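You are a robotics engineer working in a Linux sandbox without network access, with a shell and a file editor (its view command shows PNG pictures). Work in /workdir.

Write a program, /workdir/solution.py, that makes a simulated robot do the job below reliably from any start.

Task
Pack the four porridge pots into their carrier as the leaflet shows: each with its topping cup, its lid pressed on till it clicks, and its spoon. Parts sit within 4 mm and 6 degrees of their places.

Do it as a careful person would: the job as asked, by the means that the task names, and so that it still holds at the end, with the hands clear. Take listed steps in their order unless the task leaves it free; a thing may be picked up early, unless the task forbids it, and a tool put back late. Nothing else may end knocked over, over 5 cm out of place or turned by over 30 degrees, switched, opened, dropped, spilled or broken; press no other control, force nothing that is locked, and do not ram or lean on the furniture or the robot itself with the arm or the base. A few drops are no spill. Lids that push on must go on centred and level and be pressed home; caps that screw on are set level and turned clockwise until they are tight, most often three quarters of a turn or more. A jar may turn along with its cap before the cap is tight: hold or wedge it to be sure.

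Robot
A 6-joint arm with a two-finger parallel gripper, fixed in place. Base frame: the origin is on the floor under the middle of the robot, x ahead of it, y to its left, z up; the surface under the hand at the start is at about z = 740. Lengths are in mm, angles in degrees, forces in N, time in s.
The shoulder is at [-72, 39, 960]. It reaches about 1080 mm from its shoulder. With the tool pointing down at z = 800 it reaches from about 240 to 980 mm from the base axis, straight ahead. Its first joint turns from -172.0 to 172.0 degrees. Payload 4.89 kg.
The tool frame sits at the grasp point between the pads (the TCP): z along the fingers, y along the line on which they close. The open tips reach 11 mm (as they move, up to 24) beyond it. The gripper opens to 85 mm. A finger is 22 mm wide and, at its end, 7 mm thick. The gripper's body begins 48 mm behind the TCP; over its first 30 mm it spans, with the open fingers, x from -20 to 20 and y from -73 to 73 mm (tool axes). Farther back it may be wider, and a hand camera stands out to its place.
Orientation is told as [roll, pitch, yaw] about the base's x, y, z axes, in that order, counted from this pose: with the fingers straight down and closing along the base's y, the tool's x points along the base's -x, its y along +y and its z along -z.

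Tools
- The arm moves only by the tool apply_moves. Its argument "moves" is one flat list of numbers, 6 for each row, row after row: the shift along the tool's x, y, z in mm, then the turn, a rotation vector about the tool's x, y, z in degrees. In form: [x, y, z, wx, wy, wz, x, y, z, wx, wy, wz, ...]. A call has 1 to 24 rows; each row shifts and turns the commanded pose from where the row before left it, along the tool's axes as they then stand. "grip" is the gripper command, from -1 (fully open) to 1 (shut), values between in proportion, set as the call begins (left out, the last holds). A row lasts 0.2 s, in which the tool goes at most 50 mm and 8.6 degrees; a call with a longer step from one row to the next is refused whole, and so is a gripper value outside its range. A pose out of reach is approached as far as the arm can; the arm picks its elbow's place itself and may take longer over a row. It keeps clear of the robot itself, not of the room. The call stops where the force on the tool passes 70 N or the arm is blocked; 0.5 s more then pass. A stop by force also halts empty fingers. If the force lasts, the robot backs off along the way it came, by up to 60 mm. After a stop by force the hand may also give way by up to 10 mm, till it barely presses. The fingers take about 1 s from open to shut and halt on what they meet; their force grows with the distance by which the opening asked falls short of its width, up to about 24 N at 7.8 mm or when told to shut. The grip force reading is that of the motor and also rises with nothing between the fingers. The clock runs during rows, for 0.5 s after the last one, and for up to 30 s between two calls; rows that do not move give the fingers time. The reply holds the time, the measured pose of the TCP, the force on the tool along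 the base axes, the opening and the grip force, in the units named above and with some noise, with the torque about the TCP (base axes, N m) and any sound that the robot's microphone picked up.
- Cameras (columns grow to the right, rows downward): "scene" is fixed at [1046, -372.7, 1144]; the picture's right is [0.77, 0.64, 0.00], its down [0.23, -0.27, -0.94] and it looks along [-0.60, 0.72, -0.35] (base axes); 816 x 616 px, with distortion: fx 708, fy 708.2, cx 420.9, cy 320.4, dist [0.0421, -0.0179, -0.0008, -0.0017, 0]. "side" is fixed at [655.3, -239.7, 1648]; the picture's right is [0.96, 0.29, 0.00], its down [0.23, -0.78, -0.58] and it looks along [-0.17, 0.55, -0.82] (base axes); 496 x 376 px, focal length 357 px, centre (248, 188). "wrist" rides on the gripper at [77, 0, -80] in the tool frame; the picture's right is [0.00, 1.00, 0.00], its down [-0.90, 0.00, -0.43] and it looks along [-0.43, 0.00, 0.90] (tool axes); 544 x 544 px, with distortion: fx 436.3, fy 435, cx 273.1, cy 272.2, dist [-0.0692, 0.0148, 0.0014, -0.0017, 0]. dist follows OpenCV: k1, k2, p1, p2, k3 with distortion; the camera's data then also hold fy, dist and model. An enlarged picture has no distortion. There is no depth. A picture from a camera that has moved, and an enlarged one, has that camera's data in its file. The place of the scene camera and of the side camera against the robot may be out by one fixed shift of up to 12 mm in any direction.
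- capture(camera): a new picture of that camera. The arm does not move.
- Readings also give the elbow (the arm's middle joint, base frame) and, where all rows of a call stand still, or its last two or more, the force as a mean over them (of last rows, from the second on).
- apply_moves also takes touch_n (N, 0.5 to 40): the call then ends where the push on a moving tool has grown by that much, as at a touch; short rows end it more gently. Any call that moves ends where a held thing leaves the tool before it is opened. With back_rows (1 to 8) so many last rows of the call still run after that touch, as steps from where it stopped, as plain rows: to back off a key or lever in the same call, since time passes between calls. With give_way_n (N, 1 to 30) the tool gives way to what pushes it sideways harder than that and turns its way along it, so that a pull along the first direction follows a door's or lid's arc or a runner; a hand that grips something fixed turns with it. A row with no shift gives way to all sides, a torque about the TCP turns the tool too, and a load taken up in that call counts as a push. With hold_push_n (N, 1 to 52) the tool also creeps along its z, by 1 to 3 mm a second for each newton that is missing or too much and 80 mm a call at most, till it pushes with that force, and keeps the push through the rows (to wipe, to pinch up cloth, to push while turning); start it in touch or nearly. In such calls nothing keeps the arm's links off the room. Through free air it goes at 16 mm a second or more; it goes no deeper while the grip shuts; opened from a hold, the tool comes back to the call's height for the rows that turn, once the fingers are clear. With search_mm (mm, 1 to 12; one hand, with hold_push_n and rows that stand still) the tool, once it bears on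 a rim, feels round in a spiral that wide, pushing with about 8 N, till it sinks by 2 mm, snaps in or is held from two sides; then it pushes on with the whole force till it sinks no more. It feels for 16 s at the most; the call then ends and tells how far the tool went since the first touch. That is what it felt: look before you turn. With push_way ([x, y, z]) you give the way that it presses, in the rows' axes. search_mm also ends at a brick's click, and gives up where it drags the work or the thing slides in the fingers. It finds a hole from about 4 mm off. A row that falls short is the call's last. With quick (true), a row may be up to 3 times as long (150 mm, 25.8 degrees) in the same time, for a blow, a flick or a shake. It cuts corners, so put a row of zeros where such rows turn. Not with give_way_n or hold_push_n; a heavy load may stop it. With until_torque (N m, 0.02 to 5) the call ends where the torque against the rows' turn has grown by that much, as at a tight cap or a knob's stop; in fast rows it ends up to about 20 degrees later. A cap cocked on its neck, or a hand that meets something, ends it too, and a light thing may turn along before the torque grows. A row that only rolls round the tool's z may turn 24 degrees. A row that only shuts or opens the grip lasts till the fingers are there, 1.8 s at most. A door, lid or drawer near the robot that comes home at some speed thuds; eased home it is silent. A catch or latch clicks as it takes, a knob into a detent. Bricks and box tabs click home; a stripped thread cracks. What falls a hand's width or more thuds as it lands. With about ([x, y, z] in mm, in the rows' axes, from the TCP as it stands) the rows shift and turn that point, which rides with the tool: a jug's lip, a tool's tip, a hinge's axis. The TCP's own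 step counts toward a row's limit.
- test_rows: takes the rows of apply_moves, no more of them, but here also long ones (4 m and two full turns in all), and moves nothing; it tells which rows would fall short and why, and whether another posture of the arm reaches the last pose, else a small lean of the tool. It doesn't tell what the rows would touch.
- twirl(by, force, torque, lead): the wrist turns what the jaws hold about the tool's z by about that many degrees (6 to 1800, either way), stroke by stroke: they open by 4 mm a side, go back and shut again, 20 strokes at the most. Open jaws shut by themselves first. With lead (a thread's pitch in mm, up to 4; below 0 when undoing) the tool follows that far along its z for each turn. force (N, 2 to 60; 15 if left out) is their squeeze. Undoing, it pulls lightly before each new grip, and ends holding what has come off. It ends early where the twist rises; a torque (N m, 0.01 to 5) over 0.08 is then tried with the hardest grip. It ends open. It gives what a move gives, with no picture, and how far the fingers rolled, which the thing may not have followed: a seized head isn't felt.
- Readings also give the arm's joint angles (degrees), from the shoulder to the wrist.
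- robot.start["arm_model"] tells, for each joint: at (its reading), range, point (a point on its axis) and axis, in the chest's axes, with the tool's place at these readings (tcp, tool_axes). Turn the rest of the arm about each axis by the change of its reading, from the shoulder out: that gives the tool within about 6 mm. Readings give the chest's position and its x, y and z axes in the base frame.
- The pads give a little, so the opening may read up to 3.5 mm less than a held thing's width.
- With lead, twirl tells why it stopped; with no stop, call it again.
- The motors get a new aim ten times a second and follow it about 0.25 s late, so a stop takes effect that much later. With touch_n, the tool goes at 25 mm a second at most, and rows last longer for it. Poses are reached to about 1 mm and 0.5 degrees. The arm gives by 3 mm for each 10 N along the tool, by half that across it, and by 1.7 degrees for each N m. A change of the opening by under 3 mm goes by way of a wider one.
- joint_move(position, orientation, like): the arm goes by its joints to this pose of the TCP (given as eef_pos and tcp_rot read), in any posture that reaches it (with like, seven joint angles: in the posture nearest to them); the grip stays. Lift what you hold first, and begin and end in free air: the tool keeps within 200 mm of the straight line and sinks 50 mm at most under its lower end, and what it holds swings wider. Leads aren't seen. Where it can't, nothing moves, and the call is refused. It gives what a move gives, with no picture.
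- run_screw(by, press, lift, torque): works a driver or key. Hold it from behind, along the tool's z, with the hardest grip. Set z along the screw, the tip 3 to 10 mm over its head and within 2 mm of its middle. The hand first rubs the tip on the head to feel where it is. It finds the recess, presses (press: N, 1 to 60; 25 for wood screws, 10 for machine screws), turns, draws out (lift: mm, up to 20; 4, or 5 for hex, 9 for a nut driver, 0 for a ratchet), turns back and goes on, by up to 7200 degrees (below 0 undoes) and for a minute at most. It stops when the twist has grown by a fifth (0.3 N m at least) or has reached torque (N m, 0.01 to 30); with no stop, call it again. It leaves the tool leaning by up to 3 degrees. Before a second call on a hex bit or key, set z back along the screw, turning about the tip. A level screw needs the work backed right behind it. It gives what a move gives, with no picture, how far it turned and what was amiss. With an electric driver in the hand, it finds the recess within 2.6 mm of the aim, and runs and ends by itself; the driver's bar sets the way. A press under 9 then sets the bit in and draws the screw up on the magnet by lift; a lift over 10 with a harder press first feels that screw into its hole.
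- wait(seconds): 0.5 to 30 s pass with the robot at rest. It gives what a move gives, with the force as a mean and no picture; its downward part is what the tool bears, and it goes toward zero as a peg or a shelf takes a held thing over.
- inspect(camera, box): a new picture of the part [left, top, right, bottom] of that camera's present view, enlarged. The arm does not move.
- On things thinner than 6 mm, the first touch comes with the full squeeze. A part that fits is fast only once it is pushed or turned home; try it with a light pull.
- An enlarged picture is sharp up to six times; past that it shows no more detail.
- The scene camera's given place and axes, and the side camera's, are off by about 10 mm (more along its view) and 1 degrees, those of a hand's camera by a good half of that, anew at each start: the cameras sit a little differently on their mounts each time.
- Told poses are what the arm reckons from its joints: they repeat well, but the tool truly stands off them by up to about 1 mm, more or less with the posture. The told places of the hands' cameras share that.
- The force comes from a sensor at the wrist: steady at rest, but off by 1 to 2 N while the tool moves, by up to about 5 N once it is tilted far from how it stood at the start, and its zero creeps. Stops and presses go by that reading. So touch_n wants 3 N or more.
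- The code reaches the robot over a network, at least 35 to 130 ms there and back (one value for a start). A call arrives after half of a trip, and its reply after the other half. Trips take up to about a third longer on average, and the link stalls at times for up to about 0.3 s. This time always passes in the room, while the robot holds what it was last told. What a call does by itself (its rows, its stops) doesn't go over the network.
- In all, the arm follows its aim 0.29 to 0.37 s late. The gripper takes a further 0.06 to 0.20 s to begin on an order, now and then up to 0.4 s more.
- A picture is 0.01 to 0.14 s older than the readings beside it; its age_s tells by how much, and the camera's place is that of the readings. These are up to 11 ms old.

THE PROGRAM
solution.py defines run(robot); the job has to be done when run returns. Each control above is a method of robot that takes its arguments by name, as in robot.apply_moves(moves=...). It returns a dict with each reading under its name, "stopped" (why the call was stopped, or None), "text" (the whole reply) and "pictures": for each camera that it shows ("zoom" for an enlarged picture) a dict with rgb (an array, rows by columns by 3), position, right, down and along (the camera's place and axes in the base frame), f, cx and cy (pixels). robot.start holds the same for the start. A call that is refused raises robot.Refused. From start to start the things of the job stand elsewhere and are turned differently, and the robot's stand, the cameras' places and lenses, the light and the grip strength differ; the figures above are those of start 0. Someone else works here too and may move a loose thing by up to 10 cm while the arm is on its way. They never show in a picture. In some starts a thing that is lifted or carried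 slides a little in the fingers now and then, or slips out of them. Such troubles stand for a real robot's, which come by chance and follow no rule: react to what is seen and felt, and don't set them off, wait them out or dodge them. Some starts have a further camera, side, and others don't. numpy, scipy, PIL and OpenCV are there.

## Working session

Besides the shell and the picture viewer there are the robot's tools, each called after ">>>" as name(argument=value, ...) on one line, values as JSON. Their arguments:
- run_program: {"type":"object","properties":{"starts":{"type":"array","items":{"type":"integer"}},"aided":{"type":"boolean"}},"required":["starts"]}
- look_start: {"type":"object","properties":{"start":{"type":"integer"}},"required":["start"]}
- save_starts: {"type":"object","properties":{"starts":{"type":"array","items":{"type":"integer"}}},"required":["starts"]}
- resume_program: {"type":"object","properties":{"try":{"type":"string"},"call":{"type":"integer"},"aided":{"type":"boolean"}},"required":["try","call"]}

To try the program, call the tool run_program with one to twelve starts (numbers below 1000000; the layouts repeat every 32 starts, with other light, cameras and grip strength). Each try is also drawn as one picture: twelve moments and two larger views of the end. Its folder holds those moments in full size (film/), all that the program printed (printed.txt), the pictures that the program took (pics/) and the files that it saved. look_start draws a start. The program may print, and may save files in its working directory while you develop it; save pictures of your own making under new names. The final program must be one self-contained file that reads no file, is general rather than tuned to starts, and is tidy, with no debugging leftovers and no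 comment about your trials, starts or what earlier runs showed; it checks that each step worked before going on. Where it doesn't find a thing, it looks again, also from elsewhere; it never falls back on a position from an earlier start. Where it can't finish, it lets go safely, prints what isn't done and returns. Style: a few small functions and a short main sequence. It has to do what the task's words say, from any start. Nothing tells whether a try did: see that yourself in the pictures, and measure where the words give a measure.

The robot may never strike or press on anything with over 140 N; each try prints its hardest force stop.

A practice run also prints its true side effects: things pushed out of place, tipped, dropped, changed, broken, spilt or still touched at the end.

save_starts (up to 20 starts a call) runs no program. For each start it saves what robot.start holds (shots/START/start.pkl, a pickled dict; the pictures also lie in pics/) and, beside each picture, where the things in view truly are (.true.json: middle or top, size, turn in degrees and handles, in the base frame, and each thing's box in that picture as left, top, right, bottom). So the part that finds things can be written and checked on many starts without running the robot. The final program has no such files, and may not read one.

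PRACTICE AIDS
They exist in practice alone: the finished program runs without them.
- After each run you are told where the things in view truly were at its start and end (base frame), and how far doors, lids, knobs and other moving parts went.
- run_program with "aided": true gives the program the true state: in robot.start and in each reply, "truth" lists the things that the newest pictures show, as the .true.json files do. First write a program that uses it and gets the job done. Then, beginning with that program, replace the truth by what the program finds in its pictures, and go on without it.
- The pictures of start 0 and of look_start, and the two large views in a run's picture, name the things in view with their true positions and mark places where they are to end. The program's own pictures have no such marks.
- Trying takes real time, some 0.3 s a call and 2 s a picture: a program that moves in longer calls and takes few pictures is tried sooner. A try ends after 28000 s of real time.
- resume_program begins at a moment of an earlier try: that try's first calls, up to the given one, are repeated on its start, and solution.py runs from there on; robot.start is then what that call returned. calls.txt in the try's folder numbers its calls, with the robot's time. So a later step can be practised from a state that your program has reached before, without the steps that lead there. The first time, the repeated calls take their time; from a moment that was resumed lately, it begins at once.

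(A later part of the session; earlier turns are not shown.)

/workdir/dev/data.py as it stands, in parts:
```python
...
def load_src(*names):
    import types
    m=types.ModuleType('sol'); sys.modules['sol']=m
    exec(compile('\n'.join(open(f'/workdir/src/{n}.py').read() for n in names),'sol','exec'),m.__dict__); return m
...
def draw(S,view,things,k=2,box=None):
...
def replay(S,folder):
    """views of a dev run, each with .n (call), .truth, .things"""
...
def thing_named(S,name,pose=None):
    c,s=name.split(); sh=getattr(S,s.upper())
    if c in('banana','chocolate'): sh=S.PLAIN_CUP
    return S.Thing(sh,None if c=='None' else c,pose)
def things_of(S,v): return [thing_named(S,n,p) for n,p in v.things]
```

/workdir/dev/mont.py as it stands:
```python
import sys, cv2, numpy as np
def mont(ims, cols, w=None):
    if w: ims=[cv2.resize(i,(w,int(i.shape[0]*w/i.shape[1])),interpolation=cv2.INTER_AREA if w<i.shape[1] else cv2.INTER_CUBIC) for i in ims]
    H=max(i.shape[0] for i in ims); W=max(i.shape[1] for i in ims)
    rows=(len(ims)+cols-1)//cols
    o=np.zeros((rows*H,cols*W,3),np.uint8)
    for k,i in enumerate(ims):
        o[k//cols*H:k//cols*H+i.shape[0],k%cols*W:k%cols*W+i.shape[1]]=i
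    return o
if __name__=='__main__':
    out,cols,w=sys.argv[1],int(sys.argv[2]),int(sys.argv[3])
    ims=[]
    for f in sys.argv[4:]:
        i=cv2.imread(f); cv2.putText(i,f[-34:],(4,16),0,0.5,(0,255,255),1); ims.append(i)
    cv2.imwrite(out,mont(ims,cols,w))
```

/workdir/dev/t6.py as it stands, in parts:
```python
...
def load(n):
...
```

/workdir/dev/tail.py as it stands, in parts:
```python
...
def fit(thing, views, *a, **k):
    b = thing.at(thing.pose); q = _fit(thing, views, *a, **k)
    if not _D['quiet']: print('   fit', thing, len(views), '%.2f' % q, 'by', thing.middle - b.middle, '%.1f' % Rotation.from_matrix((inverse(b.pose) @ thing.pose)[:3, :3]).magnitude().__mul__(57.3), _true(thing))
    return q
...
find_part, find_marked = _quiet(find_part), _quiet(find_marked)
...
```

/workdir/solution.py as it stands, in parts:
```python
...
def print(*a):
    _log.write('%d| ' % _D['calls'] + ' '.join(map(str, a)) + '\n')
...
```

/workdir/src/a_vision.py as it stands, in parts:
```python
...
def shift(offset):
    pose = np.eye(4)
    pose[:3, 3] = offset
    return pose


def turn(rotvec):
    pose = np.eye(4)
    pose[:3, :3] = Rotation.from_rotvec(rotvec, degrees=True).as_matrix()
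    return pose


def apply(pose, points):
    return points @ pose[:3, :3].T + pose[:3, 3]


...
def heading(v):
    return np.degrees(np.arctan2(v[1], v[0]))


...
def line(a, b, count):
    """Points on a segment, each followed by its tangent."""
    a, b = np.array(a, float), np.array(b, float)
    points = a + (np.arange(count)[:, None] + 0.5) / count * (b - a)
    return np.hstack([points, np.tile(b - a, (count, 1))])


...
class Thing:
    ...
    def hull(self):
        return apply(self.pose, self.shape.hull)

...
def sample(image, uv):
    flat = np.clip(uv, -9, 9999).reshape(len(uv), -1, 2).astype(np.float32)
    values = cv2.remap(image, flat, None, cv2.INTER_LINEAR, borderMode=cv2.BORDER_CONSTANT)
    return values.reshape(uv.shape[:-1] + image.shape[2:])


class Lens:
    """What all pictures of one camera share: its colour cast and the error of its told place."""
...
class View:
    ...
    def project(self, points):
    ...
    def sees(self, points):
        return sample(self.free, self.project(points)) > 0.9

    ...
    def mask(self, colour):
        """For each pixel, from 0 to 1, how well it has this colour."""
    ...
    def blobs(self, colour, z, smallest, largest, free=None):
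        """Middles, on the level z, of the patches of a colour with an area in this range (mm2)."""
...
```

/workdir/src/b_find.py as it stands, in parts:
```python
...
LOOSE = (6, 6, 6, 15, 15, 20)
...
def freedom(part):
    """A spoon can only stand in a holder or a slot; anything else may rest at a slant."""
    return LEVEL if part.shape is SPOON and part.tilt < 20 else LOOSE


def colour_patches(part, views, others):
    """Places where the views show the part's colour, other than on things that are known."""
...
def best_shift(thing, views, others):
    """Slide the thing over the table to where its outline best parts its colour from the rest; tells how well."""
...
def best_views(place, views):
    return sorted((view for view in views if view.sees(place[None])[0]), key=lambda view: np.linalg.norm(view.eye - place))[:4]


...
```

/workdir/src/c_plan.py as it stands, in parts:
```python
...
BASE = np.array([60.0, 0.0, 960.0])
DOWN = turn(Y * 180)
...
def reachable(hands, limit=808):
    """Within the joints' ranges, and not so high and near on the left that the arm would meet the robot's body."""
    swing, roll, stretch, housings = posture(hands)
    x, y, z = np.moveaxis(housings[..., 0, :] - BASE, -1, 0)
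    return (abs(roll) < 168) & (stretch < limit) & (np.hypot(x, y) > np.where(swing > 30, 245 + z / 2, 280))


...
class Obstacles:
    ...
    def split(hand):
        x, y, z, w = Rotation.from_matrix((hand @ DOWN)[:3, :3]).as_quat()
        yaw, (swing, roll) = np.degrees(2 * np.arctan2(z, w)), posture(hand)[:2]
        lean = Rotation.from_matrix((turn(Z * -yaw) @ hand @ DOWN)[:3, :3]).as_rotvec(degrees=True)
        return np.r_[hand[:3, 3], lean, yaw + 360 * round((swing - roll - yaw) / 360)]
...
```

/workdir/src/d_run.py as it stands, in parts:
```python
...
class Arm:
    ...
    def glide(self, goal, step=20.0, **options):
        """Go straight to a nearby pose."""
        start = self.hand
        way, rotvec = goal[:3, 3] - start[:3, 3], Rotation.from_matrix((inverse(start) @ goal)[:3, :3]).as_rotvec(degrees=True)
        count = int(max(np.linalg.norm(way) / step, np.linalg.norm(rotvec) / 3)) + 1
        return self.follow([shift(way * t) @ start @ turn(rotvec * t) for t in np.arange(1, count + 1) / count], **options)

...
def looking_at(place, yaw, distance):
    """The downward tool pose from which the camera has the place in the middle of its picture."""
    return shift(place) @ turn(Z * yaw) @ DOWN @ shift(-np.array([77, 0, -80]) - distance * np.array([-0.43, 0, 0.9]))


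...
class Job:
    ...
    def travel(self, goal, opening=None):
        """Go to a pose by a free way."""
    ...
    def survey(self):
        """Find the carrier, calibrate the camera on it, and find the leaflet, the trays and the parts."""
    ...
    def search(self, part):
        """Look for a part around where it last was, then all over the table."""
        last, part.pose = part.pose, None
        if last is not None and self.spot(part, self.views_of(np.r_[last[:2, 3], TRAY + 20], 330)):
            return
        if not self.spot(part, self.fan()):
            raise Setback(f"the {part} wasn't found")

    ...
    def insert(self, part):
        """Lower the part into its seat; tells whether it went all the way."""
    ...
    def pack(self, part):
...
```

```bash
cd /workdir && grep -E "^(22[0-6])\|" runs/014_start9/log.txt | head -14 | cut -c1-140; grep -E "spot .* lid" runs/014_start9/log.txt runs/014_start11/log.txt | cut -c1-100;  grep -E "^(27[78])\|" runs/014_start7/log.txt | head -4| cut -c1-140; grep -E "^(270)\|" runs/014_start8/log.txt | head -4| cut -c1-140; grep -E "^(16[1-4]|35[0-9])\|" runs/014_start11/log.txt | cut -c1-140 | head -30; python3 dev/mont.py view/a.png 3 530 runs/014_start9/ground.png runs/014_start9/o22[2-5].jpg runs/014_start11/ground.png runs/014_start11/o163.jpg runs/014_start7/o278.jpg
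```

```text
220|    fit None carrier 1 0.63 by [-0.1  0.1  0. ] 0.0 ERR [-0.2  1.2  0.5] tilt 0/0
220|    fit yellow pot 1 0.52 by [-0.2  0.4  0. ] 0.0 ERR [-0.3  1.5 -0.5] tilt 0/0
220|    fit yellow lid 1 0.74 by [0.  0.  0.3] 0.1 ERR [-0.3  1.5 -0.1] tilt 0/0
220| seated yellow lid True
220| SETBACK the green lid can't be reached
220| the green lid can't be reached
220| plan blue lid lean 35 w 58 slant 35/35 roll -32/131 stretch 688 final True
223|    fit blue lid 3 0.86 by [ 0.5  0.1 -0.7] 0.4 ERR [131.  197.6  -0.2] tilt 1/0
223|    fit blue lid 1 0.76 by [ 0.1  0.  -0.1] 0.0 ERR [131.  197.6  -0.2] tilt 1/0
224|    mv {'touch_n': 5} [934.7, 264.0, 765.8] F [1.1, 1.1, -0.1] w 72.1
225|    fit blue lid 4 0.76 by [ 0.2  0.2 -0.2] 0.1 ERR [131.1 197.6  -0.2] tilt 1/0
225|    fit blue lid 1 0.33 by [-0.   0.2 -0.2] 0.3 ERR [131.  197.9  -0.4] tilt 0/0
226| SETBACK the blue lid wasn't between the fingers
226| the blue lid wasn't between the fingers
runs/014_start9/log.txt:25| spot red lid [760.5 210.8 760. ] tilt 0
runs/014_start9/log.txt:25| spot yellow lid [899.1 154.2 750.2] tilt 0
runs/014_start9/log.txt:25| spot green lid [810.1  72.3 749.9] tilt 0
runs/014_start9/log.txt:25| spot blue lid [940.5 269.4 750.5] tilt 1
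runs/014_start11/log.txt:25| spot red lid [666.5 434.7 749.7] tilt 1
runs/014_start11/log.txt:25| spot yellow lid [595.4 215.  759.5] tilt 1
runs/014_start11/log.txt:25| spot green lid [847.7 371.8 749.8] tilt 0
runs/014_start11/log.txt:25| spot blue lid [728.7  81.8 749.8] tilt 0
278|    fit None carrier 1 0.59 by [ 0.3  0.3 -0. ] 0.0 ERR [ 0.3 -2.3  0.5] tilt 0/0
278|    fit red spoon 1 0.40 by [-3.1  1.5  0. ] 2.4 ERR [-1.  -0.4  0.5] tilt 2/3
278| seated red spoon False
278| SETBACK the red spoon isn't in its place
270|    fit None carrier 1 0.59 by [-0.2  0.1  0. ] 0.0 ERR [-0.7 -0.2  0.5] tilt 0/0
270|    fit yellow spoon 1 0.20 by [-1.2 -1.6 -0. ] 0.1 ERR [-1.2  0.2  0.5] tilt 0/3
270| seated yellow spoon False
270| SETBACK the yellow spoon isn't in its place
161|    fit yellow pot 1 0.57 by [-0.4  0.5 -0.6] 0.1 ERR [-1.2  1.6  0.3] tilt 0/0
161|    fit yellow pot 1 0.57 by [ 0. -0.  0.] 0.0 ERR [-1.2  1.6  0.3] tilt 0/0
162|    mv {'touch_n': 5} [679.4, 300.0, 830.7] F [0.0, 0.4, -0.3] w 71.9
163|    fit yellow pot 2 0.42 by [ 0.4 -0.2 -1.8] 0.3 ERR [-0.9  1.4 -1.3] tilt 0/0
163|    fit yellow pot 1 0.38 by [-0.5 -0.1  1.5] 0.2 ERR [-1.4  1.3  0.2] tilt 0/0
164| SETBACK the yellow pot wasn't between the fingers
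164| the yellow pot wasn't between the fingers
164| plan yellow pot lean 0 w 57 slant 0/0 roll 25/49 stretch 586 final True
350|    fit green lid 1 0.74 by [-1.   0.8 -0.3] 0.4 ERR [-1.2  0.1 -0.8] tilt 1/1
350|    fit None carrier 1 0.69 by [-0.1 -0.1 -0. ] 0.0 ERR [-1.3  0.2  0.5] tilt 0/0
350|    fit green pot 1 0.58 by [-0.3  0.   0. ] 0.0 ERR [-1.5  0.8 -0.5] tilt 0/0
352|    mv {'touch_n': 5} [490.9, 471.9, 884.4] F [0.2, 0.1, -0.3] w 59.2
353|    fit green lid 1 0.70 by [-0.2  0.   0.1] 0.2 ERR [-1.   0.6 -0.2] tilt 0/0
353|    fit None carrier 1 0.70 by [-0.3  0.1 -0. ] 0.0 ERR [-1.6  0.3  0.5] tilt 0/0
353|    fit green pot 1 0.62 by [ 0.1 -0.1  0. ] 0.0 ERR [-1.7  0.9 -0.5] tilt 0/0
354|    mv {'touch_n': 5} [491.6, 472.0, 879.9] F [0.1, -0.3, -0.5] w 59.2
355|    mv {'touch_n': 7} [491.4, 472.2, 860.8] F [-0.2, 0.1, 0.5] w 59.2 heard: snap
356| insert green lid True off [0.1 0.2 0.5]
357|    mv {'grip': -0.65} [491.4, 472.3, 860.8] F [-0.2, 0.0, -0.2] w 69.9
359|    fit None carrier 1 0.73 by [ 0.2  0.2 -0. ] 0.0 ERR [-1.4  0.5  0.5] tilt 0/0
359|    fit green pot 1 0.56 by [ 0.  -0.2 -0. ] 0.0 ERR [-1.5  0.9 -0.5] tilt 0/0
359|    fit green lid 1 0.67 by [-0.1 -0.2  0.2] 0.2 ERR [-1.5  0.7 -0.1] tilt 0/0
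359| seated green lid True
359| SETBACK the blue lid can't be reached
359| the blue lid can't be reached
359| SETBACK the blue lid can't be reached
359| the blue lid can't be reached
359| SETBACK the blue lid can't be reached
359| the blue lid can't be reached
359| SETBACK the blue lid can't be reached
```

View /workdir/view/a.png

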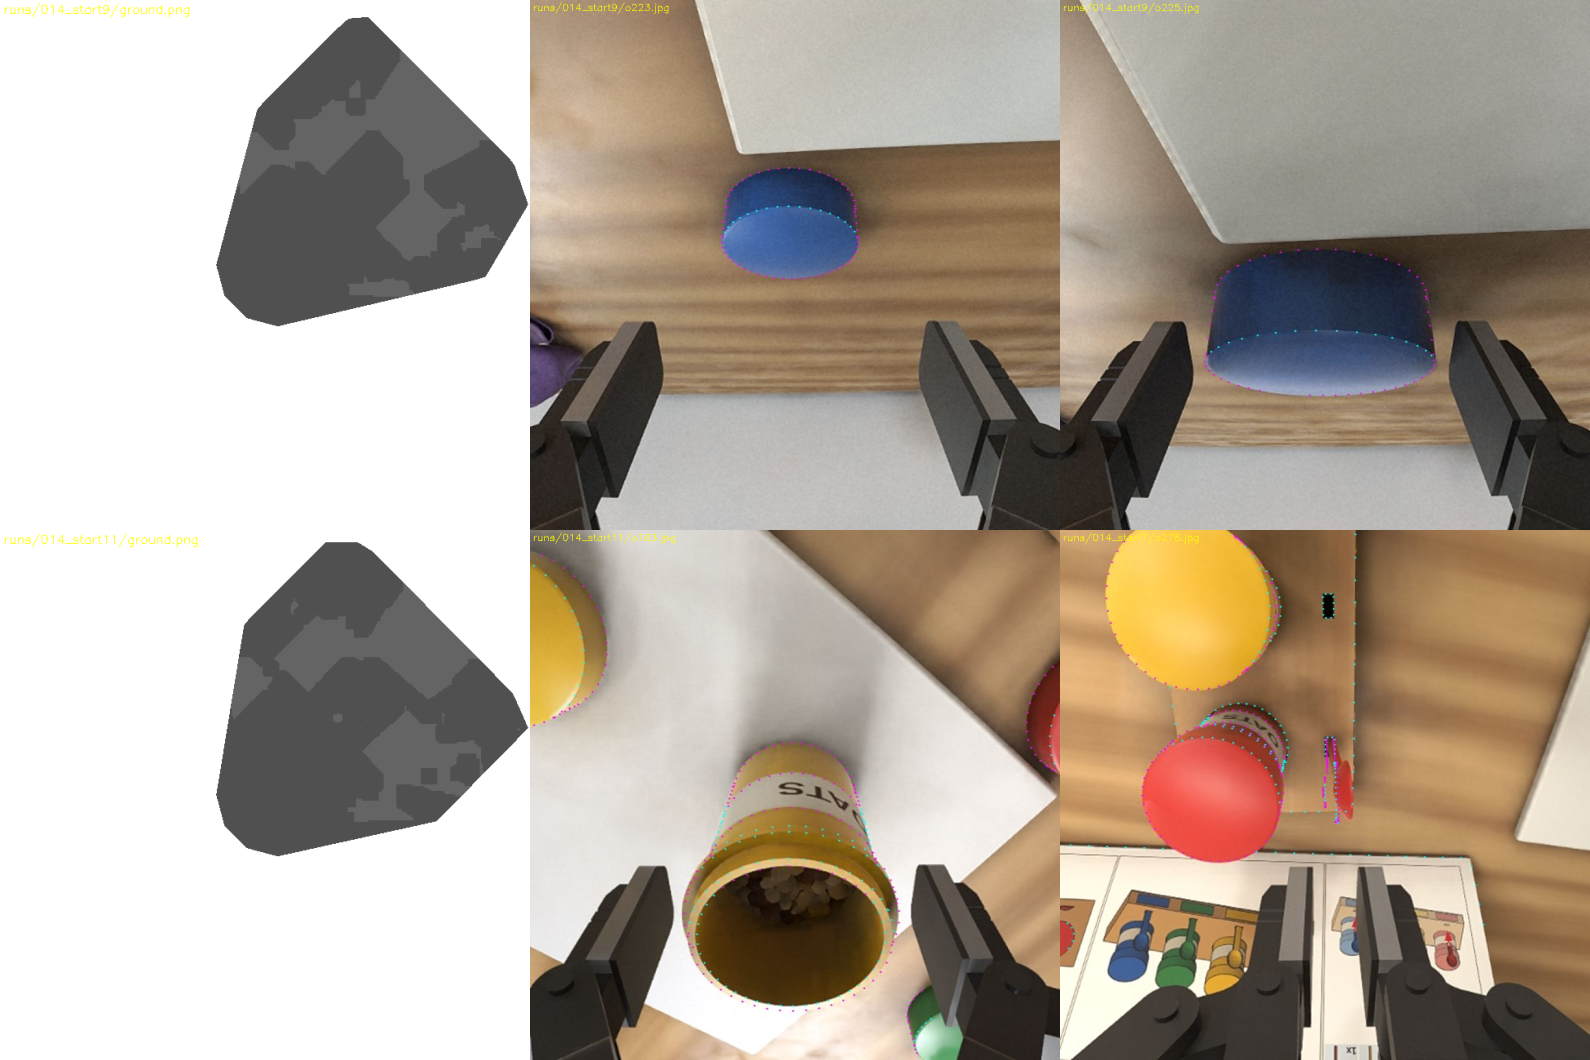

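```bash
cd /workdir && cat src/a_vision.py src/b_find.py src/c_plan.py src/d_run.py > solution.py && cat >> solution.py <<'EOF'

def run(robot):
    import pickle
    job = Job(robot); job.survey(); arm = job.arm; f = open('log.txt', 'w', buffering=1)
    sp = job.spoons[2]; origin = sp.pose.copy()
    job.pack(sp)
    out = []
    for turn_ in (0, 90, -60):
        job.travel(looking_at(origin[:3, 3] + Z * 20, heading(origin[:3, 3] - BASE) + turn_, 150), 85)
        r = robot.capture(camera='wrist'); out.append(dict(pic=r['pictures']['wrist'], hand=arm.hand))
    pickle.dump((out, origin, arm.lens.error, arm.lens.tint), open('holder.pkl', 'wb'))
    for name, pose, off, z in (('holder', origin, 13, 14), ('carrier', job.carrier.pose, 160, 20)):
        start = pose @ shift([off + 25, 0, z + 24]) @ DOWN
        if not reachable(start): start = start @ turn(Z * 180)
        job.travel(shift(Z * 60) @ start, 5); arm.glide(start, 5, touch_n=5)
        arm.glide(shift(-pose[:3, 0] * 26) @ start, 1.5, touch_n=12)
        f.write('%s %s\n%s\n' % (name, (arm.hand - start)[:3, 3], arm.reply['text'][:400]))
        arm.glide(start); arm.glide(shift(Z * 150) @ start)
EOF
python3 - <<'EOF'
import re,glob,numpy as np
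for f in sorted(glob.glob('/workdir/runs/01[14]_start*/log.txt')):
    held=False
    for l in open(f):
        if "'grip': 1.0" in l: held=True
        if 'insert' in l or 'park' in l or 'SETB' in l: held=False
        m=re.search(r'fit (\w+ \w+) 1 ([\d.]+) by \[(.*?)\] ([\d.]+) (.*)',l)
        if held and m and 'carrier' not in l:
            d=np.linalg.norm([float(x) for x in m.group(3).split()])
            if d>1.8 or float(m.group(4))>2.5 or float(m.group(2))<.4: print(f[14:26],l.strip()[:120])
EOF
```

```text
011_start32/ 129|    fit chocolate cup 1 0.52 by [ 0.1 -0.6  0.2] 2.7 ERR [ 0.3 -0.6 -0.4] tilt 3/0
011_start32/ 292|    fit green spoon 1 0.35 by [0.2 0.3 0. ] 0.3 ERR [0.1 0.9 0.1] tilt 0/1
011_start36/ 174|    fit chocolate cup 1 0.39 by [ 0.4 -1.1  1.8] 1.0 ERR [ 1.1 -0.3  2. ] tilt 1/1
014_start1/l 51|    fit yellow pot 1 0.76 by [ 1.8 -0.2 -0.1] 0.1 ERR [ 0.6 -1.2 -0.2] tilt 0/0
014_start1/l 69|    fit green pot 1 0.70 by [ 1.9  1.1 -0.4] 0.1 ERR [ 0.8 -1.9 -0.4] tilt 0/0
014_start1/l 257|    fit red spoon 1 0.58 by [ 2.1 -1.1  0.2] 1.0 ERR [ 2.6  0.5 -0.3] tilt 1/0
014_start1/l 309|    fit blue spoon 1 0.65 by [ 1.6 -1.1 -0.1] 0.4 ERR [ 2.5 -0.6 -0.3] tilt 0/0
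014_start11/ 298|    fit chocolate cup 1 0.51 by [-1.1  0.4 -0.3] 2.6 ERR [-1.   0.6 -0.3] tilt 3/0
014_start2/l 107|    fit green pot 1 0.55 by [ 0.3 -1.7  0.6] 0.0 ERR [-0.1 -1.   0.7] tilt 0/0
014_start2/l 219|    fit chocolate cup 1 0.55 by [ 0.5 -0.5 -0.2] 2.8 ERR [-0.2 -0.6  0.5] tilt 3/0
014_start8/l 88|    fit blue pot 1 0.71 by [-1.3  1.1  0.7] 0.1 ERR [-1.4  0.1  0.6] tilt 0/0
014_start8/l 123|    fit chocolate cup 1 0.48 by [ 0.2 -0.9  1.6] 1.0 ERR [ 0.3 -0.4  1.2] tilt 1/0
014_start8/l 227|    fit blue lid 1 0.73 by [-1.6  1.3  0.7] 1.1 ERR [ 52.5 -26.4  49.8] tilt 1/0
014_start9/l 119|    fit hazelnut cup 1 0.56 by [ 0.2 -0.3 -2. ] 1.0 ERR [ 0.3  0.5 -2.1] tilt 1/1
014_start9/l 137|    fit chocolate cup 1 0.65 by [ 1.  -0.  -1.8] 5.0 ERR [-0.3  0.8 -0.6] tilt 5/7
```

>>> run_program(starts=[3], aided=true)

```text
start 3: the program crashed; ended at 47 s after 25 calls; force stops 0; side effects: none; picture: runs/015_start3/film.png
truly, at the start (base frame, mm): pot carrier middle [463.0, 644.0, 756.0], turned -45.0 degrees; porridge pot middle [280.0, 904.0, 792.0], turned -32.0 degrees; hazelnut cup middle [404.0, 852.0, 764.0], turned 145.0 degrees; porridge spoon middle [177.0, 712.0, 804.0], turned -45.0 degrees; porridge pot middle [306.0, 637.0, 782.0], turned -115.0 degrees; chocolate cup middle [450.0, 487.0, 754.0], turned 12.0 degrees; porridge spoon middle [106.0, 783.0, 804.0], turned -45.0 degrees; porridge pot middle [243.0, 733.0, 792.0], turned -69.0 degrees; raspberry cup middle [99.0, 913.0, 754.0], turned 147.0 degrees; porridge spoon middle [517.0, 336.0, 804.0], turned -50.0 degrees; porridge pot middle [354.0, 984.0, 782.0], turned -126.0 degrees; banana cup middle [357.0, 567.0, 754.0], turned -28.0 degrees; porridge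 spoon middle [582.0, 260.0, 804.0], turned -50.0 degrees; pot lid middle [579.0, 702.0, 750.0], turned -83.0 degrees; pot lid middle [645.0, 303.0, 760.0], turned 69.0 degrees; pot lid middle [782.0, 447.0, 760.0], turned -106.0 degrees
truly, at the end (base frame, mm): pot carrier middle [463.0, 644.0, 756.0], turned -45.0 degrees; porridge pot middle [280.0, 904.0, 792.0], turned -32.0 degrees; hazelnut cup middle [404.0, 852.0, 764.0], turned 145.0 degrees; porridge spoon middle [177.0, 712.0, 804.0], turned -45.0 degrees; porridge pot middle [306.0, 637.0, 782.0], turned -115.0 degrees; chocolate cup middle [450.0, 487.0, 754.0], turned 12.0 degrees; porridge spoon middle [106.0, 783.0, 804.0], turned -45.0 degrees; porridge pot middle [243.0, 733.0, 792.0], turned -69.0 degrees; raspberry cup middle [99.0, 913.0, 754.0], turned 147.0 degrees; porridge spoon middle [517.0, 336.0, 804.0], turned -50.0 degrees; porridge pot middle [354.0, 984.0, 782.0], turned -126.0 degrees; banana cup middle [357.0, 567.0, 754.0], turned -28.0 degrees; porridge spoon middle [582.0, 260.0, 804.0], turned -50.0 degrees; pot lid middle [579.0, 702.0, 750.0], turned -83.0 degrees; pot lid middle [645.0, 303.0, 760.0], turned 69.0 degrees; pot lid middle [782.0, 447.0, 760.0], turned -106.0 degrees
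Traceback (most recent call last):
  File "solution.py", line 1179, in run
    sp = job.spoons[2]; origin = sp.pose.copy()
                                 ^^^^^^^^^^^^
AttributeError: 'NoneType' object has no attribute 'copy'
```

```bash
cd /workdir && cat runs/015_start3/log.txt | cut -c1-200 | grep -E "holder|carrier|force|stop"; python3 - <<'EOF'
import sys; sys.path.insert(0,'/workdir/dev')
from data import *
S=load_src('a_vision','b_find')
out,origin,err,tint=pickle.load(open('/workdir/runs/015_start3/holder.pkl','rb'))
lens=S.Lens(tint); lens.error=err; ims=[]
for o in out:
    v=S.View(o['pic'],lens,o['hand'],85)
    g=np.arange(-25,25,0.1); P=np.stack([*np.meshgrid(g,-g),np.full((500,500),20.)],-1)
    im=S.sample(v.rgb,v.project(S.apply(origin,P)))[...,::-1].copy()
    for k in range(0,500,50): cv2.line(im,(k,0),(k,12),(0,0,255)); cv2.line(im,(0,k),(12,k),(0,0,255))
    ims.append(im)
cv2.imwrite('/workdir/view/a.png',mont(ims,3,500))
EOF
```

```text
Traceback (most recent call last):
  File "<stdin>", line 4, in <module>
FileNotFoundError: [Errno 2] No such file or directory: '/workdir/runs/015_start3/holder.pkl'
```

View /workdir/view/a.png

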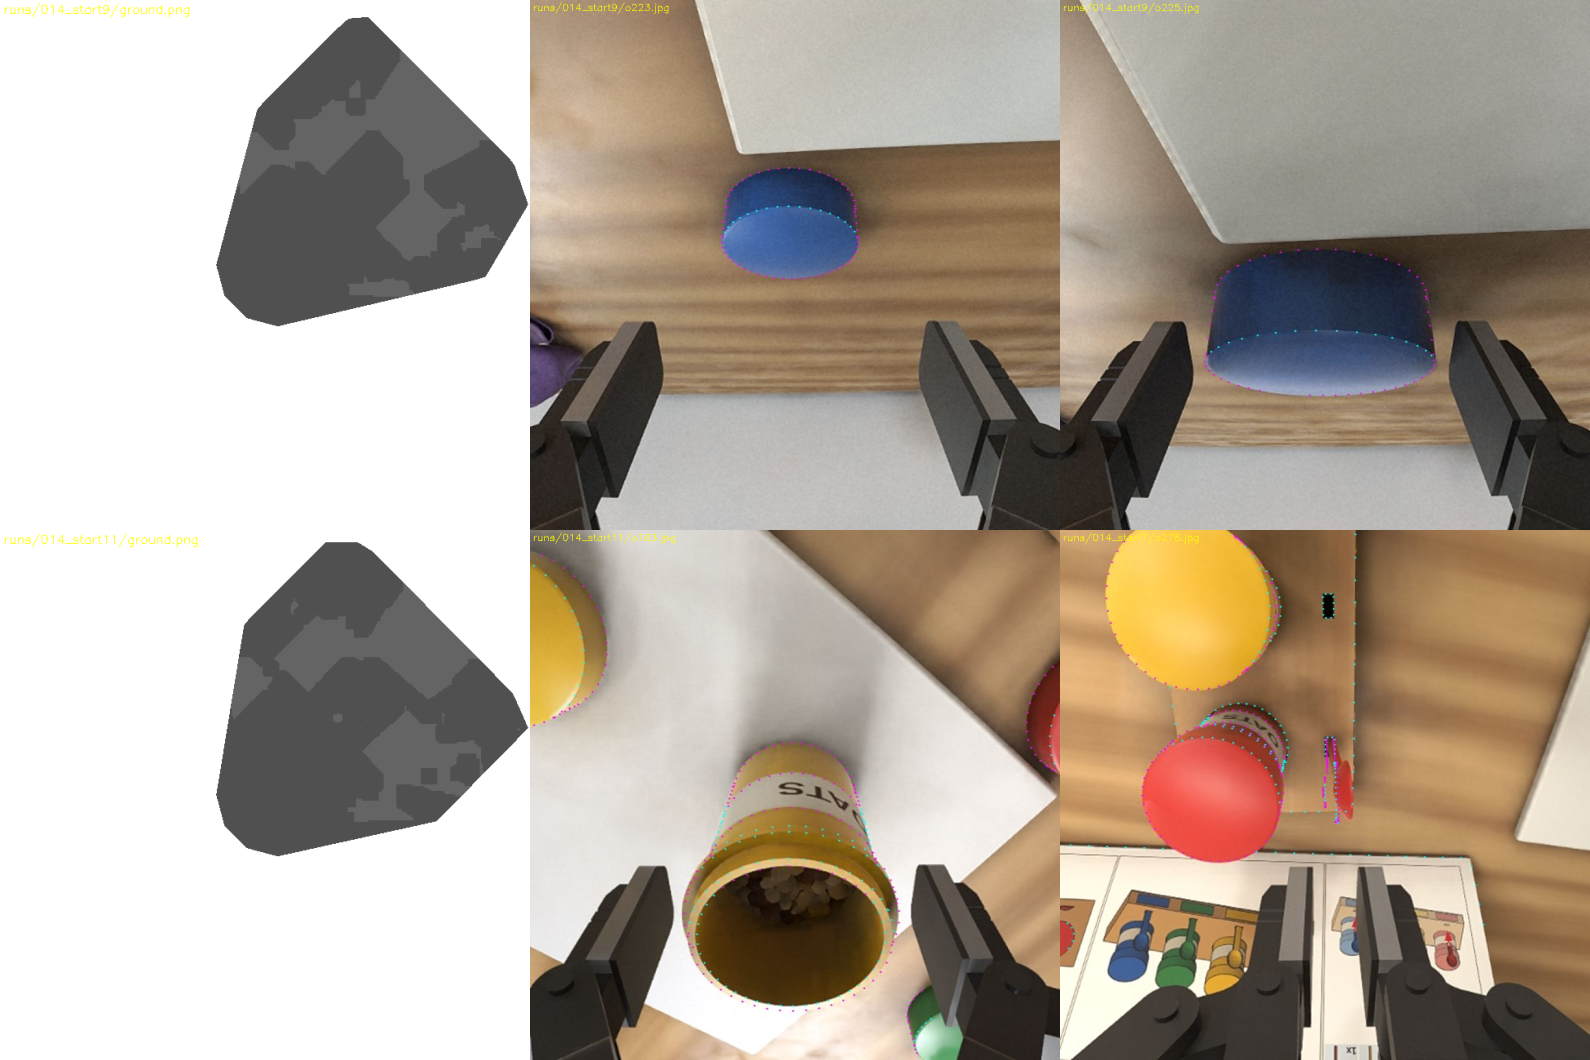

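```bash
cd /workdir && grep -E "spot .* False" runs/01[14]_start*/log.txt | cut -c1-90; sed -i 's/sp = job.spoons\[2\]; origin/sp = job.spoons[3]; origin/' solution.py; grep -E "spot .* spoon" runs/014_start3/log.txt
```

```text
runs/011_start36/log.txt:24| spot hazelnut cup False
runs/011_start36/log.txt:124| spot hazelnut cup False
runs/014_start11/log.txt:25| spot chocolate cup False
runs/014_start11/log.txt:220| spot chocolate cup False
runs/014_start11/log.txt:272| spot chocolate cup False
25| spot red spoon [176.4 710.1 804.5] tilt 0
25| spot yellow spoon [105.8 780.5 804.5] tilt 0
25| spot green spoon [515.4 334.6 804.5] tilt 0
25| spot blue spoon [580.1 258.7 804.5] tilt 0
```

>>> run_program(starts=[5], aided=true)

```text
start 5: the program ran to its end; ended at 142 s after 59 calls; force stops 0; side effects: none; picture: runs/016_start5/film.png
truly, at the start (base frame, mm): pot carrier middle [499.0, 538.0, 756.0], turned -45.0 degrees; porridge pot middle [345.0, 781.0, 792.0], turned 150.0 degrees; hazelnut cup middle [449.0, 944.0, 754.0], turned -125.0 degrees; porridge spoon middle [213.0, 606.0, 804.0], turned -45.0 degrees; porridge pot middle [303.0, 491.0, 767.0], turned -145.0 degrees; chocolate cup middle [479.0, 415.0, 754.0], turned 3.0 degrees; porridge spoon middle [142.0, 677.0, 804.0], turned -45.0 degrees; porridge pot middle [46.0, 701.0, 782.0], turned 75.0 degrees; raspberry cup middle [118.0, 771.0, 759.0], turned -103.0 degrees; porridge spoon middle [566.0, 252.0, 804.0], turned -45.0 degrees; porridge pot middle [408.0, 863.0, 782.0], turned 36.0 degrees; banana cup middle [357.0, 437.0, 754.0], turned -89.0 degrees; porridge spoon middle [637.0, 182.0, 804.0], turned -45.0 degrees; pot lid middle [605.0, 605.0, 750.0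], turned 64.0 degrees; pot lid middle [855.0, 266.0, 755.0], turned -161.0 degrees; pot lid middle [778.0, 355.0, 760.0], turned -25.0 degrees
truly, at the end (base frame, mm): pot carrier middle [495.0, 542.0, 756.0], turned -45.0 degrees; porridge pot middle [345.0, 781.0, 792.0], turned 150.0 degrees; hazelnut cup middle [449.0, 944.0, 754.0], turned -125.0 degrees; porridge spoon middle [213.0, 606.0, 804.0], turned -45.0 degrees; porridge pot middle [303.0, 491.0, 767.0], turned -145.0 degrees; chocolate cup middle [479.0, 415.0, 754.0], turned 3.0 degrees; porridge spoon middle [142.0, 677.0, 804.0], turned -45.0 degrees; porridge pot middle [46.0, 701.0, 782.0], turned 75.0 degrees; raspberry cup middle [118.0, 771.0, 759.0], turned -103.0 degrees; porridge spoon middle [560.0, 263.0, 804.0], turned -47.0 degrees; porridge pot middle [408.0, 863.0, 782.0], turned 36.0 degrees; banana cup middle [357.0, 437.0, 754.0], turned -89.0 degrees; porridge spoon middle [553.0, 435.0, 803.0], turned -45.0 degrees; pot lid middle [605.0, 605.0, 750.0], turned 64.0 degrees; pot lid middle [857.0, 262.0, 750.0], turned -160.0 degrees; pot lid middle [775.0, 358.0, 760.0], turned -27.0 degrees
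```

```bash
cd /workdir && cat runs/016_start5/log.txt | cut -c1-200 | grep -E "holder|carrier|force|stop"; python3 - <<'EOF'
import sys; sys.path.insert(0,'/workdir/dev')
from data import *
S=load_src('a_vision','b_find')
out,origin,err,tint=pickle.load(open('/workdir/runs/016_start5/holder.pkl','rb'))
lens=S.Lens(tint); lens.error=err; ims=[]
for o in out:
    v=S.View(o['pic'],lens,o['hand'],85)
    g=np.arange(-25,25,0.1); P=np.stack([*np.meshgrid(g,-g),np.full((500,500),20.)],-1)
    im=S.sample(v.rgb,v.project(S.apply(origin,P)))[...,::-1].copy()
    for k in range(0,500,50): cv2.line(im,(k,0),(k,12),(0,0,255)); cv2.line(im,(0,k),(12,k),(0,0,255))
    ims.append(im)
cv2.imwrite('/workdir/view/b.png',mont(ims,3,500))
EOF
```

```text
holder [-17.9754439   18.98627487  -0.19988875]
ft_force: [1.3, -1.6, 0.6]
gripper_force: 0.1
carrier [-13.89069885  13.59503577   0.48877402]
ft_force: [0.4, 0.3, 0.3]
gripper_force: 0.0
```

View /workdir/view/b.png

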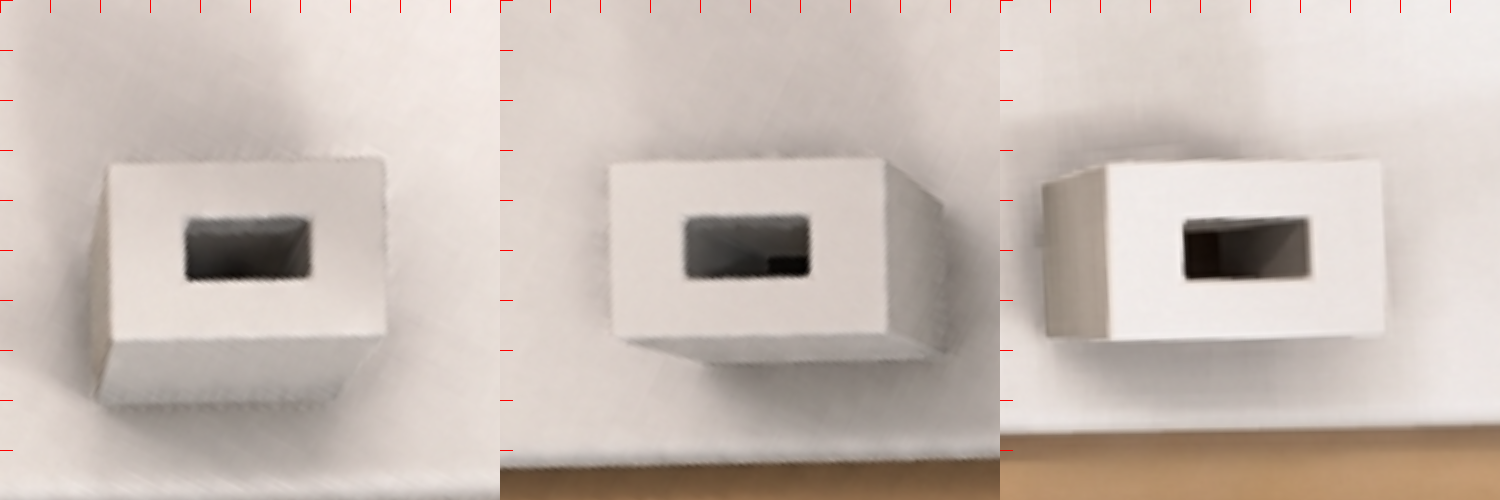

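```bash
cd /workdir
mkdir -p /tmp/r15 && cp -r runs/015_start3/pics /tmp/r15/ && cp runs/014_start3/looks.pkl /tmp/r15/ && cat > dev/t13.py <<'EOF'
from data import *
S=load_src('a_vision','b_find'); np.set_printoptions(suppress=True,precision=1,linewidth=200)
ims=[]
for folder,name,pose in (('/tmp/r15','green spoon',S.shift([516,335,750])@S.turn(S.Z*-50)),('/workdir/runs/014_start11','chocolate cup',S.shift([616,35,745]))):
    ns,get=replay(S,folder)
    V=[get(n) for n in ns if n<=25]
    ns,get=replay(S,folder.replace('/tmp/r15','/workdir/runs/014_start3'))
    others=[t for t in things_of(S,get([n for n in ns if n>25][0])) if str(t)!=name and t.shape is not S.HOLDER]
    p=thing_named(S,name,pose)
    print(S.colour_patches(p,V,others))
    f=S.fit
    def ff(t,*a,**k):
        q=f(t,*a,**k); print('  %.2f'%q,t.middle,'%.0f'%t.tilt,'%.0f'%S.heading(t.pose[:3,0]),len(a[0]),'low %.0f'%t.hull[:,2].min()) if a[2][0]==5 else 0; return q
    S.fit=ff; print(S.find_part(p,V,others)); S.fit=f
    B=S.best_views(p.middle,V); print([v.n for v in B]); print(S.fit(p,B,S.freedom(p),(8,6,5,4,3,2),others),p.middle)
    for v in B[:2]:
        u,w=v.project(p.middle).astype(int); sl=np.s_[max(w-70,0):w+70,max(u-70,0):u+70]; s2=np.s_[3*max(w-70,0):3*(w+70),3*max(u-70,0):3*(u+70)]
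        ims.append(cv2.resize(draw(S,v,[p],3)[s2],(400,400))); ims.append(cv2.resize(cv2.cvtColor(v.mask(p.colour)[sl],cv2.COLOR_GRAY2BGR),(400,400)))
cv2.imwrite('/workdir/view/a.png',mont(ims,4,400))
EOF
cd dev && python3 t13.py
```

```text
[array([525.9, 340.5, 804.5])]
  0.10 [544.6 338.5 804.5] 0 -19 3 low 750
  0.15 [531.7 340.3 804.5] 0 172 4 low 750
  0.19 [524.5 337.7 804.5] 0 153 3 low 750
  0.15 [522.2 337.7 804.5] 0 -34 3 low 750
  0.10 [564.3 371.1 752.5] 85 161 4 low 745
  0.10 [564.5 371.1 751.3] 84 162 4 low 743
  0.10 [560.3 372.2 753.3] 82 -12 4 low 744
  0.12 [516.2 330.7 750.4] 91 -102 4 low 745
None
[2, 13, 11]
0.6287280922256329 [515.4 334.6 804.5]
[array([456.2, 532.5, 764. ]), array([402.9, 591.6, 764. ]), array([480.7, 700.7, 764. ]), array([806.4, 367.5, 764. ]), array([508.8, 473.5, 764. ]), array([416.4, 801.8, 764. ]), array([982.4, 109.8, 764. ]), array([339.2, 798.8, 764. ]), array([348.5, 846.8, 764. ]), array([695., 100., 764.])]
  0.32 [972.4  92.9 753.2] 17 -1 2 low 734
  0.13 [399.6 769.5 763.1] 4 -0 4 low 748
  0.11 [393.3 862.7 763. ] 4 0 4 low 748
  0.31 [351.9 825.4 741.5] 11 -0 4 low 724
  0.37 [950.1  98.4 757. ] 24 -0 2 low 736
  0.33 [947.8 117.8 759.3] 23 -0 2 low 739
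  0.34 [952.3 117.7 757.5] 30 -45 2 low 736
  0.27 [954.  134.4 756.6] 31 45 2 low 735
None
[11]
0.7230320329333072 [619.   35.4 750.7]
```

View /workdir/view/a.png

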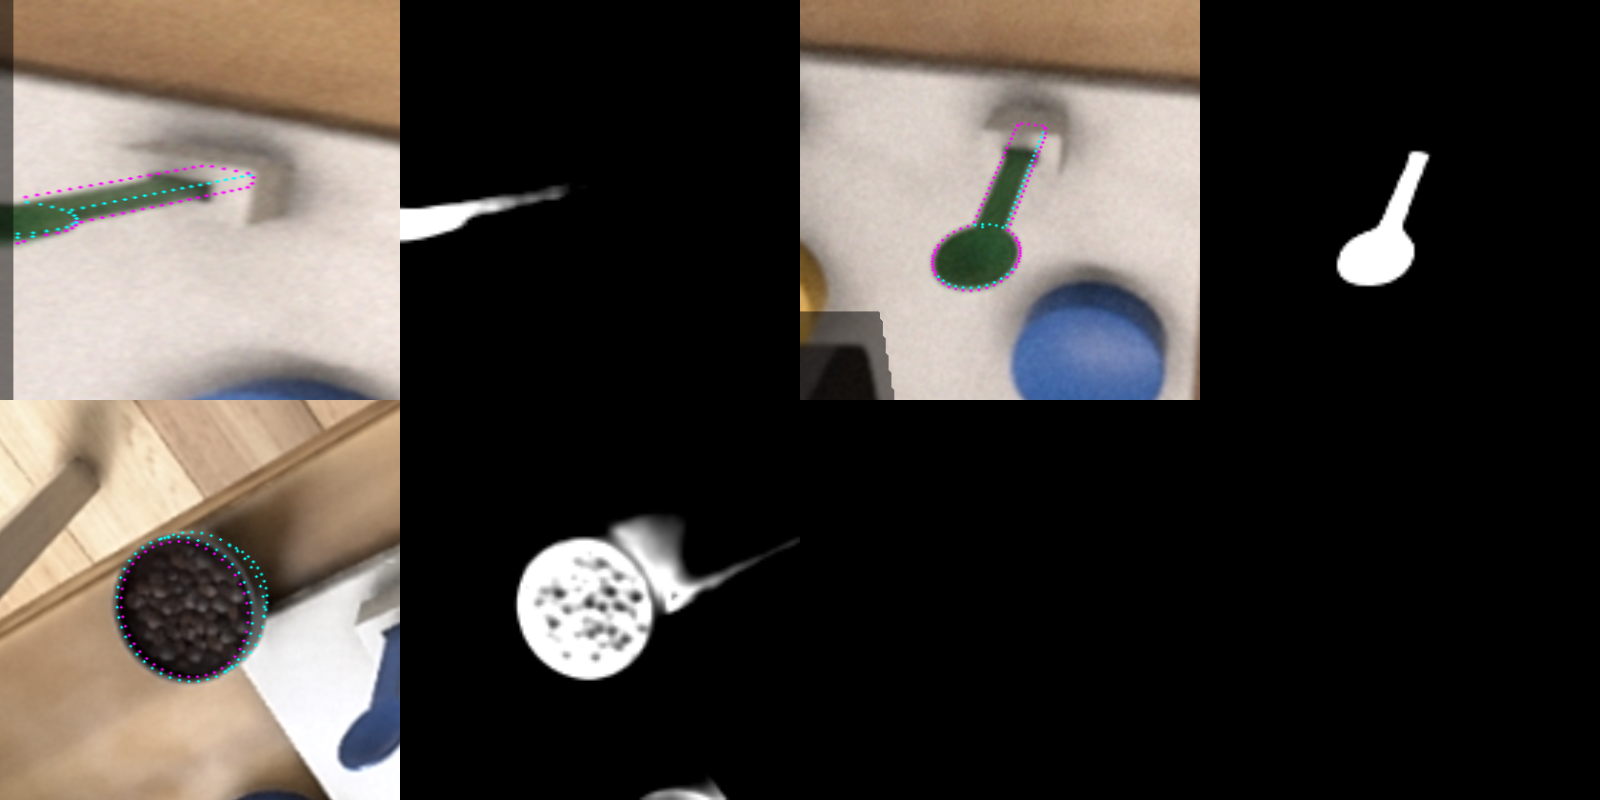

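```bash
cd /workdir/dev && cat > t14.py <<'EOF'
from data import *
S=load_src('a_vision','b_find'); np.set_printoptions(suppress=True,precision=1,linewidth=200)
ns,get=replay(S,'/tmp/r15'); V=[get(n) for n in ns if n<=25]
place=np.array([525.9,340.5,804.5]); B=S.best_views(place,V)[:3]; print([v.n for v in B])
for v in V: print(v.n, v.blobs('green',804.5,90,7000)[:,:2].round().tolist(), v.sees(place[None]))
for yaw in range(0,360,30):
    g=S.Thing(S.SPOON,'green',S.shift([*place[:2],740])@S.turn(S.Z*yaw)); print(yaw,'%.2f'%S.best_shift(g,B,[]),g.middle,end=' | ')
EOF
python3 t14.py
```

```text
[25, 23, 2]
2 [[525.0, 333.0], [255.0, 682.0], [244.0, 746.0], [708.0, 722.0], [621.0, 852.0]] [ True]
4 [] [False]
6 [] [False]
9 [[303.0, 701.0], [243.0, 728.0]] [False]
11 [[524.0, 349.0], [739.0, 412.0]] [ True]
13 [[529.0, 339.0], [726.0, 438.0]] [ True]
15 [[235.0, 676.0], [246.0, 753.0]] [False]
17 [] [False]
19 [[212.0, 708.0], [249.0, 740.0]] [False]
21 [[259.0, 696.0], [239.0, 742.0]] [False]
23 [[746.0, 448.0], [707.0, 722.0], [620.0, 855.0]] [ True]
25 [[761.0, 431.0]] [ True]
0 0.10 [537.9 328.5 804.5] | 30 0.08 [549.9 325.5 804.5] | 60 0.06 [549.9 325.5 804.5] | 90 0.06 [537.9 325.5 804.5] | 120 0.05 [540.9 325.5 804.5] | 150 0.09 [537.9 328.5 804.5] | 180 0.10 [540.9 328.5 804.5] | 210 0.07 [549.9 325.5 804.5] | 240 0.06 [549.9 325.5 804.5] | 270 0.06 [531.9 334.5 804.5] | 300 0.07 [516.9 331.5 804.5] | 330 0.09 [537.9 328.5 804.5] | 
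```

```bash
cd /workdir/dev && cat > t14.py <<'EOF'
from data import *
S=load_src('a_vision','b_find'); np.set_printoptions(suppress=True,precision=1,linewidth=200)
ims=[]
for n in (1,7,9):
  ns,get=replay(S,f'/workdir/runs/014_start{n}'); V=[get(k) for k in ns if k<=25]; T=things_of(S,get([k for k in ns if k>25][0]))
  sp=[t for t in T if t.shape is S.SPOON]
  for a,b in (sp[:2],sp[2:]):
    pose=a.pose.copy(); pose[:3,3]=(a.pose[:3,3]+b.pose[:3,3])/2
    gx=np.arange(-200,200,0.8); gy=np.arange(330,-70,-0.8); P=S.apply(pose,np.stack([*np.meshgrid(gx,gy),np.zeros((500,500))],-1))
    acc=np.zeros((500,500,3)); w=np.zeros((500,500,1))+1e-6
    for v in V:
        s=v.sees(P)[...,None]; acc+=S.sample(v.rgb,v.project(P))*s; w+=s
    im=(acc/w)[...,::-1].astype(np.uint8).copy(); ims.append(im)
    white=(im.min(2)>0.8*im.max(2))&(im.max(2)>120)
    _,lab=cv2.connectedComponents(cv2.morphologyEx(white.astype(np.uint8),cv2.MORPH_OPEN,np.ones((5,5)))); l=np.bincount(lab[200:380,150:350][lab[200:380,150:350]>0]).argmax(); m=lab==l
    rows=np.flatnonzero(m.sum(1)>90); cols=np.flatnonzero(m.sum(0)>90)
    print(n,'x',gx[cols[0]].round(),gx[cols[-1]].round(),'y',gy[rows[-1]].round(),gy[rows[0]].round(),'spacing %.1f'%np.linalg.norm(a.middle-b.middle))
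cv2.imwrite('/workdir/view/a.png',mont(ims,3,450))
EOF
python3 t14.py
```

```text
1 x -105.0 119.0 y -20.0 277.0 spacing 99.8
1 x -122.0 113.0 y -22.0 280.0 spacing 99.8
7 x -114.0 120.0 y -19.0 278.0 spacing 99.5
7 x -120.0 115.0 y -21.0 279.0 spacing 99.9
9 x -114.0 121.0 y -19.0 278.0 spacing 100.1
9 x -126.0 114.0 y -23.0 280.0 spacing 99.9
```

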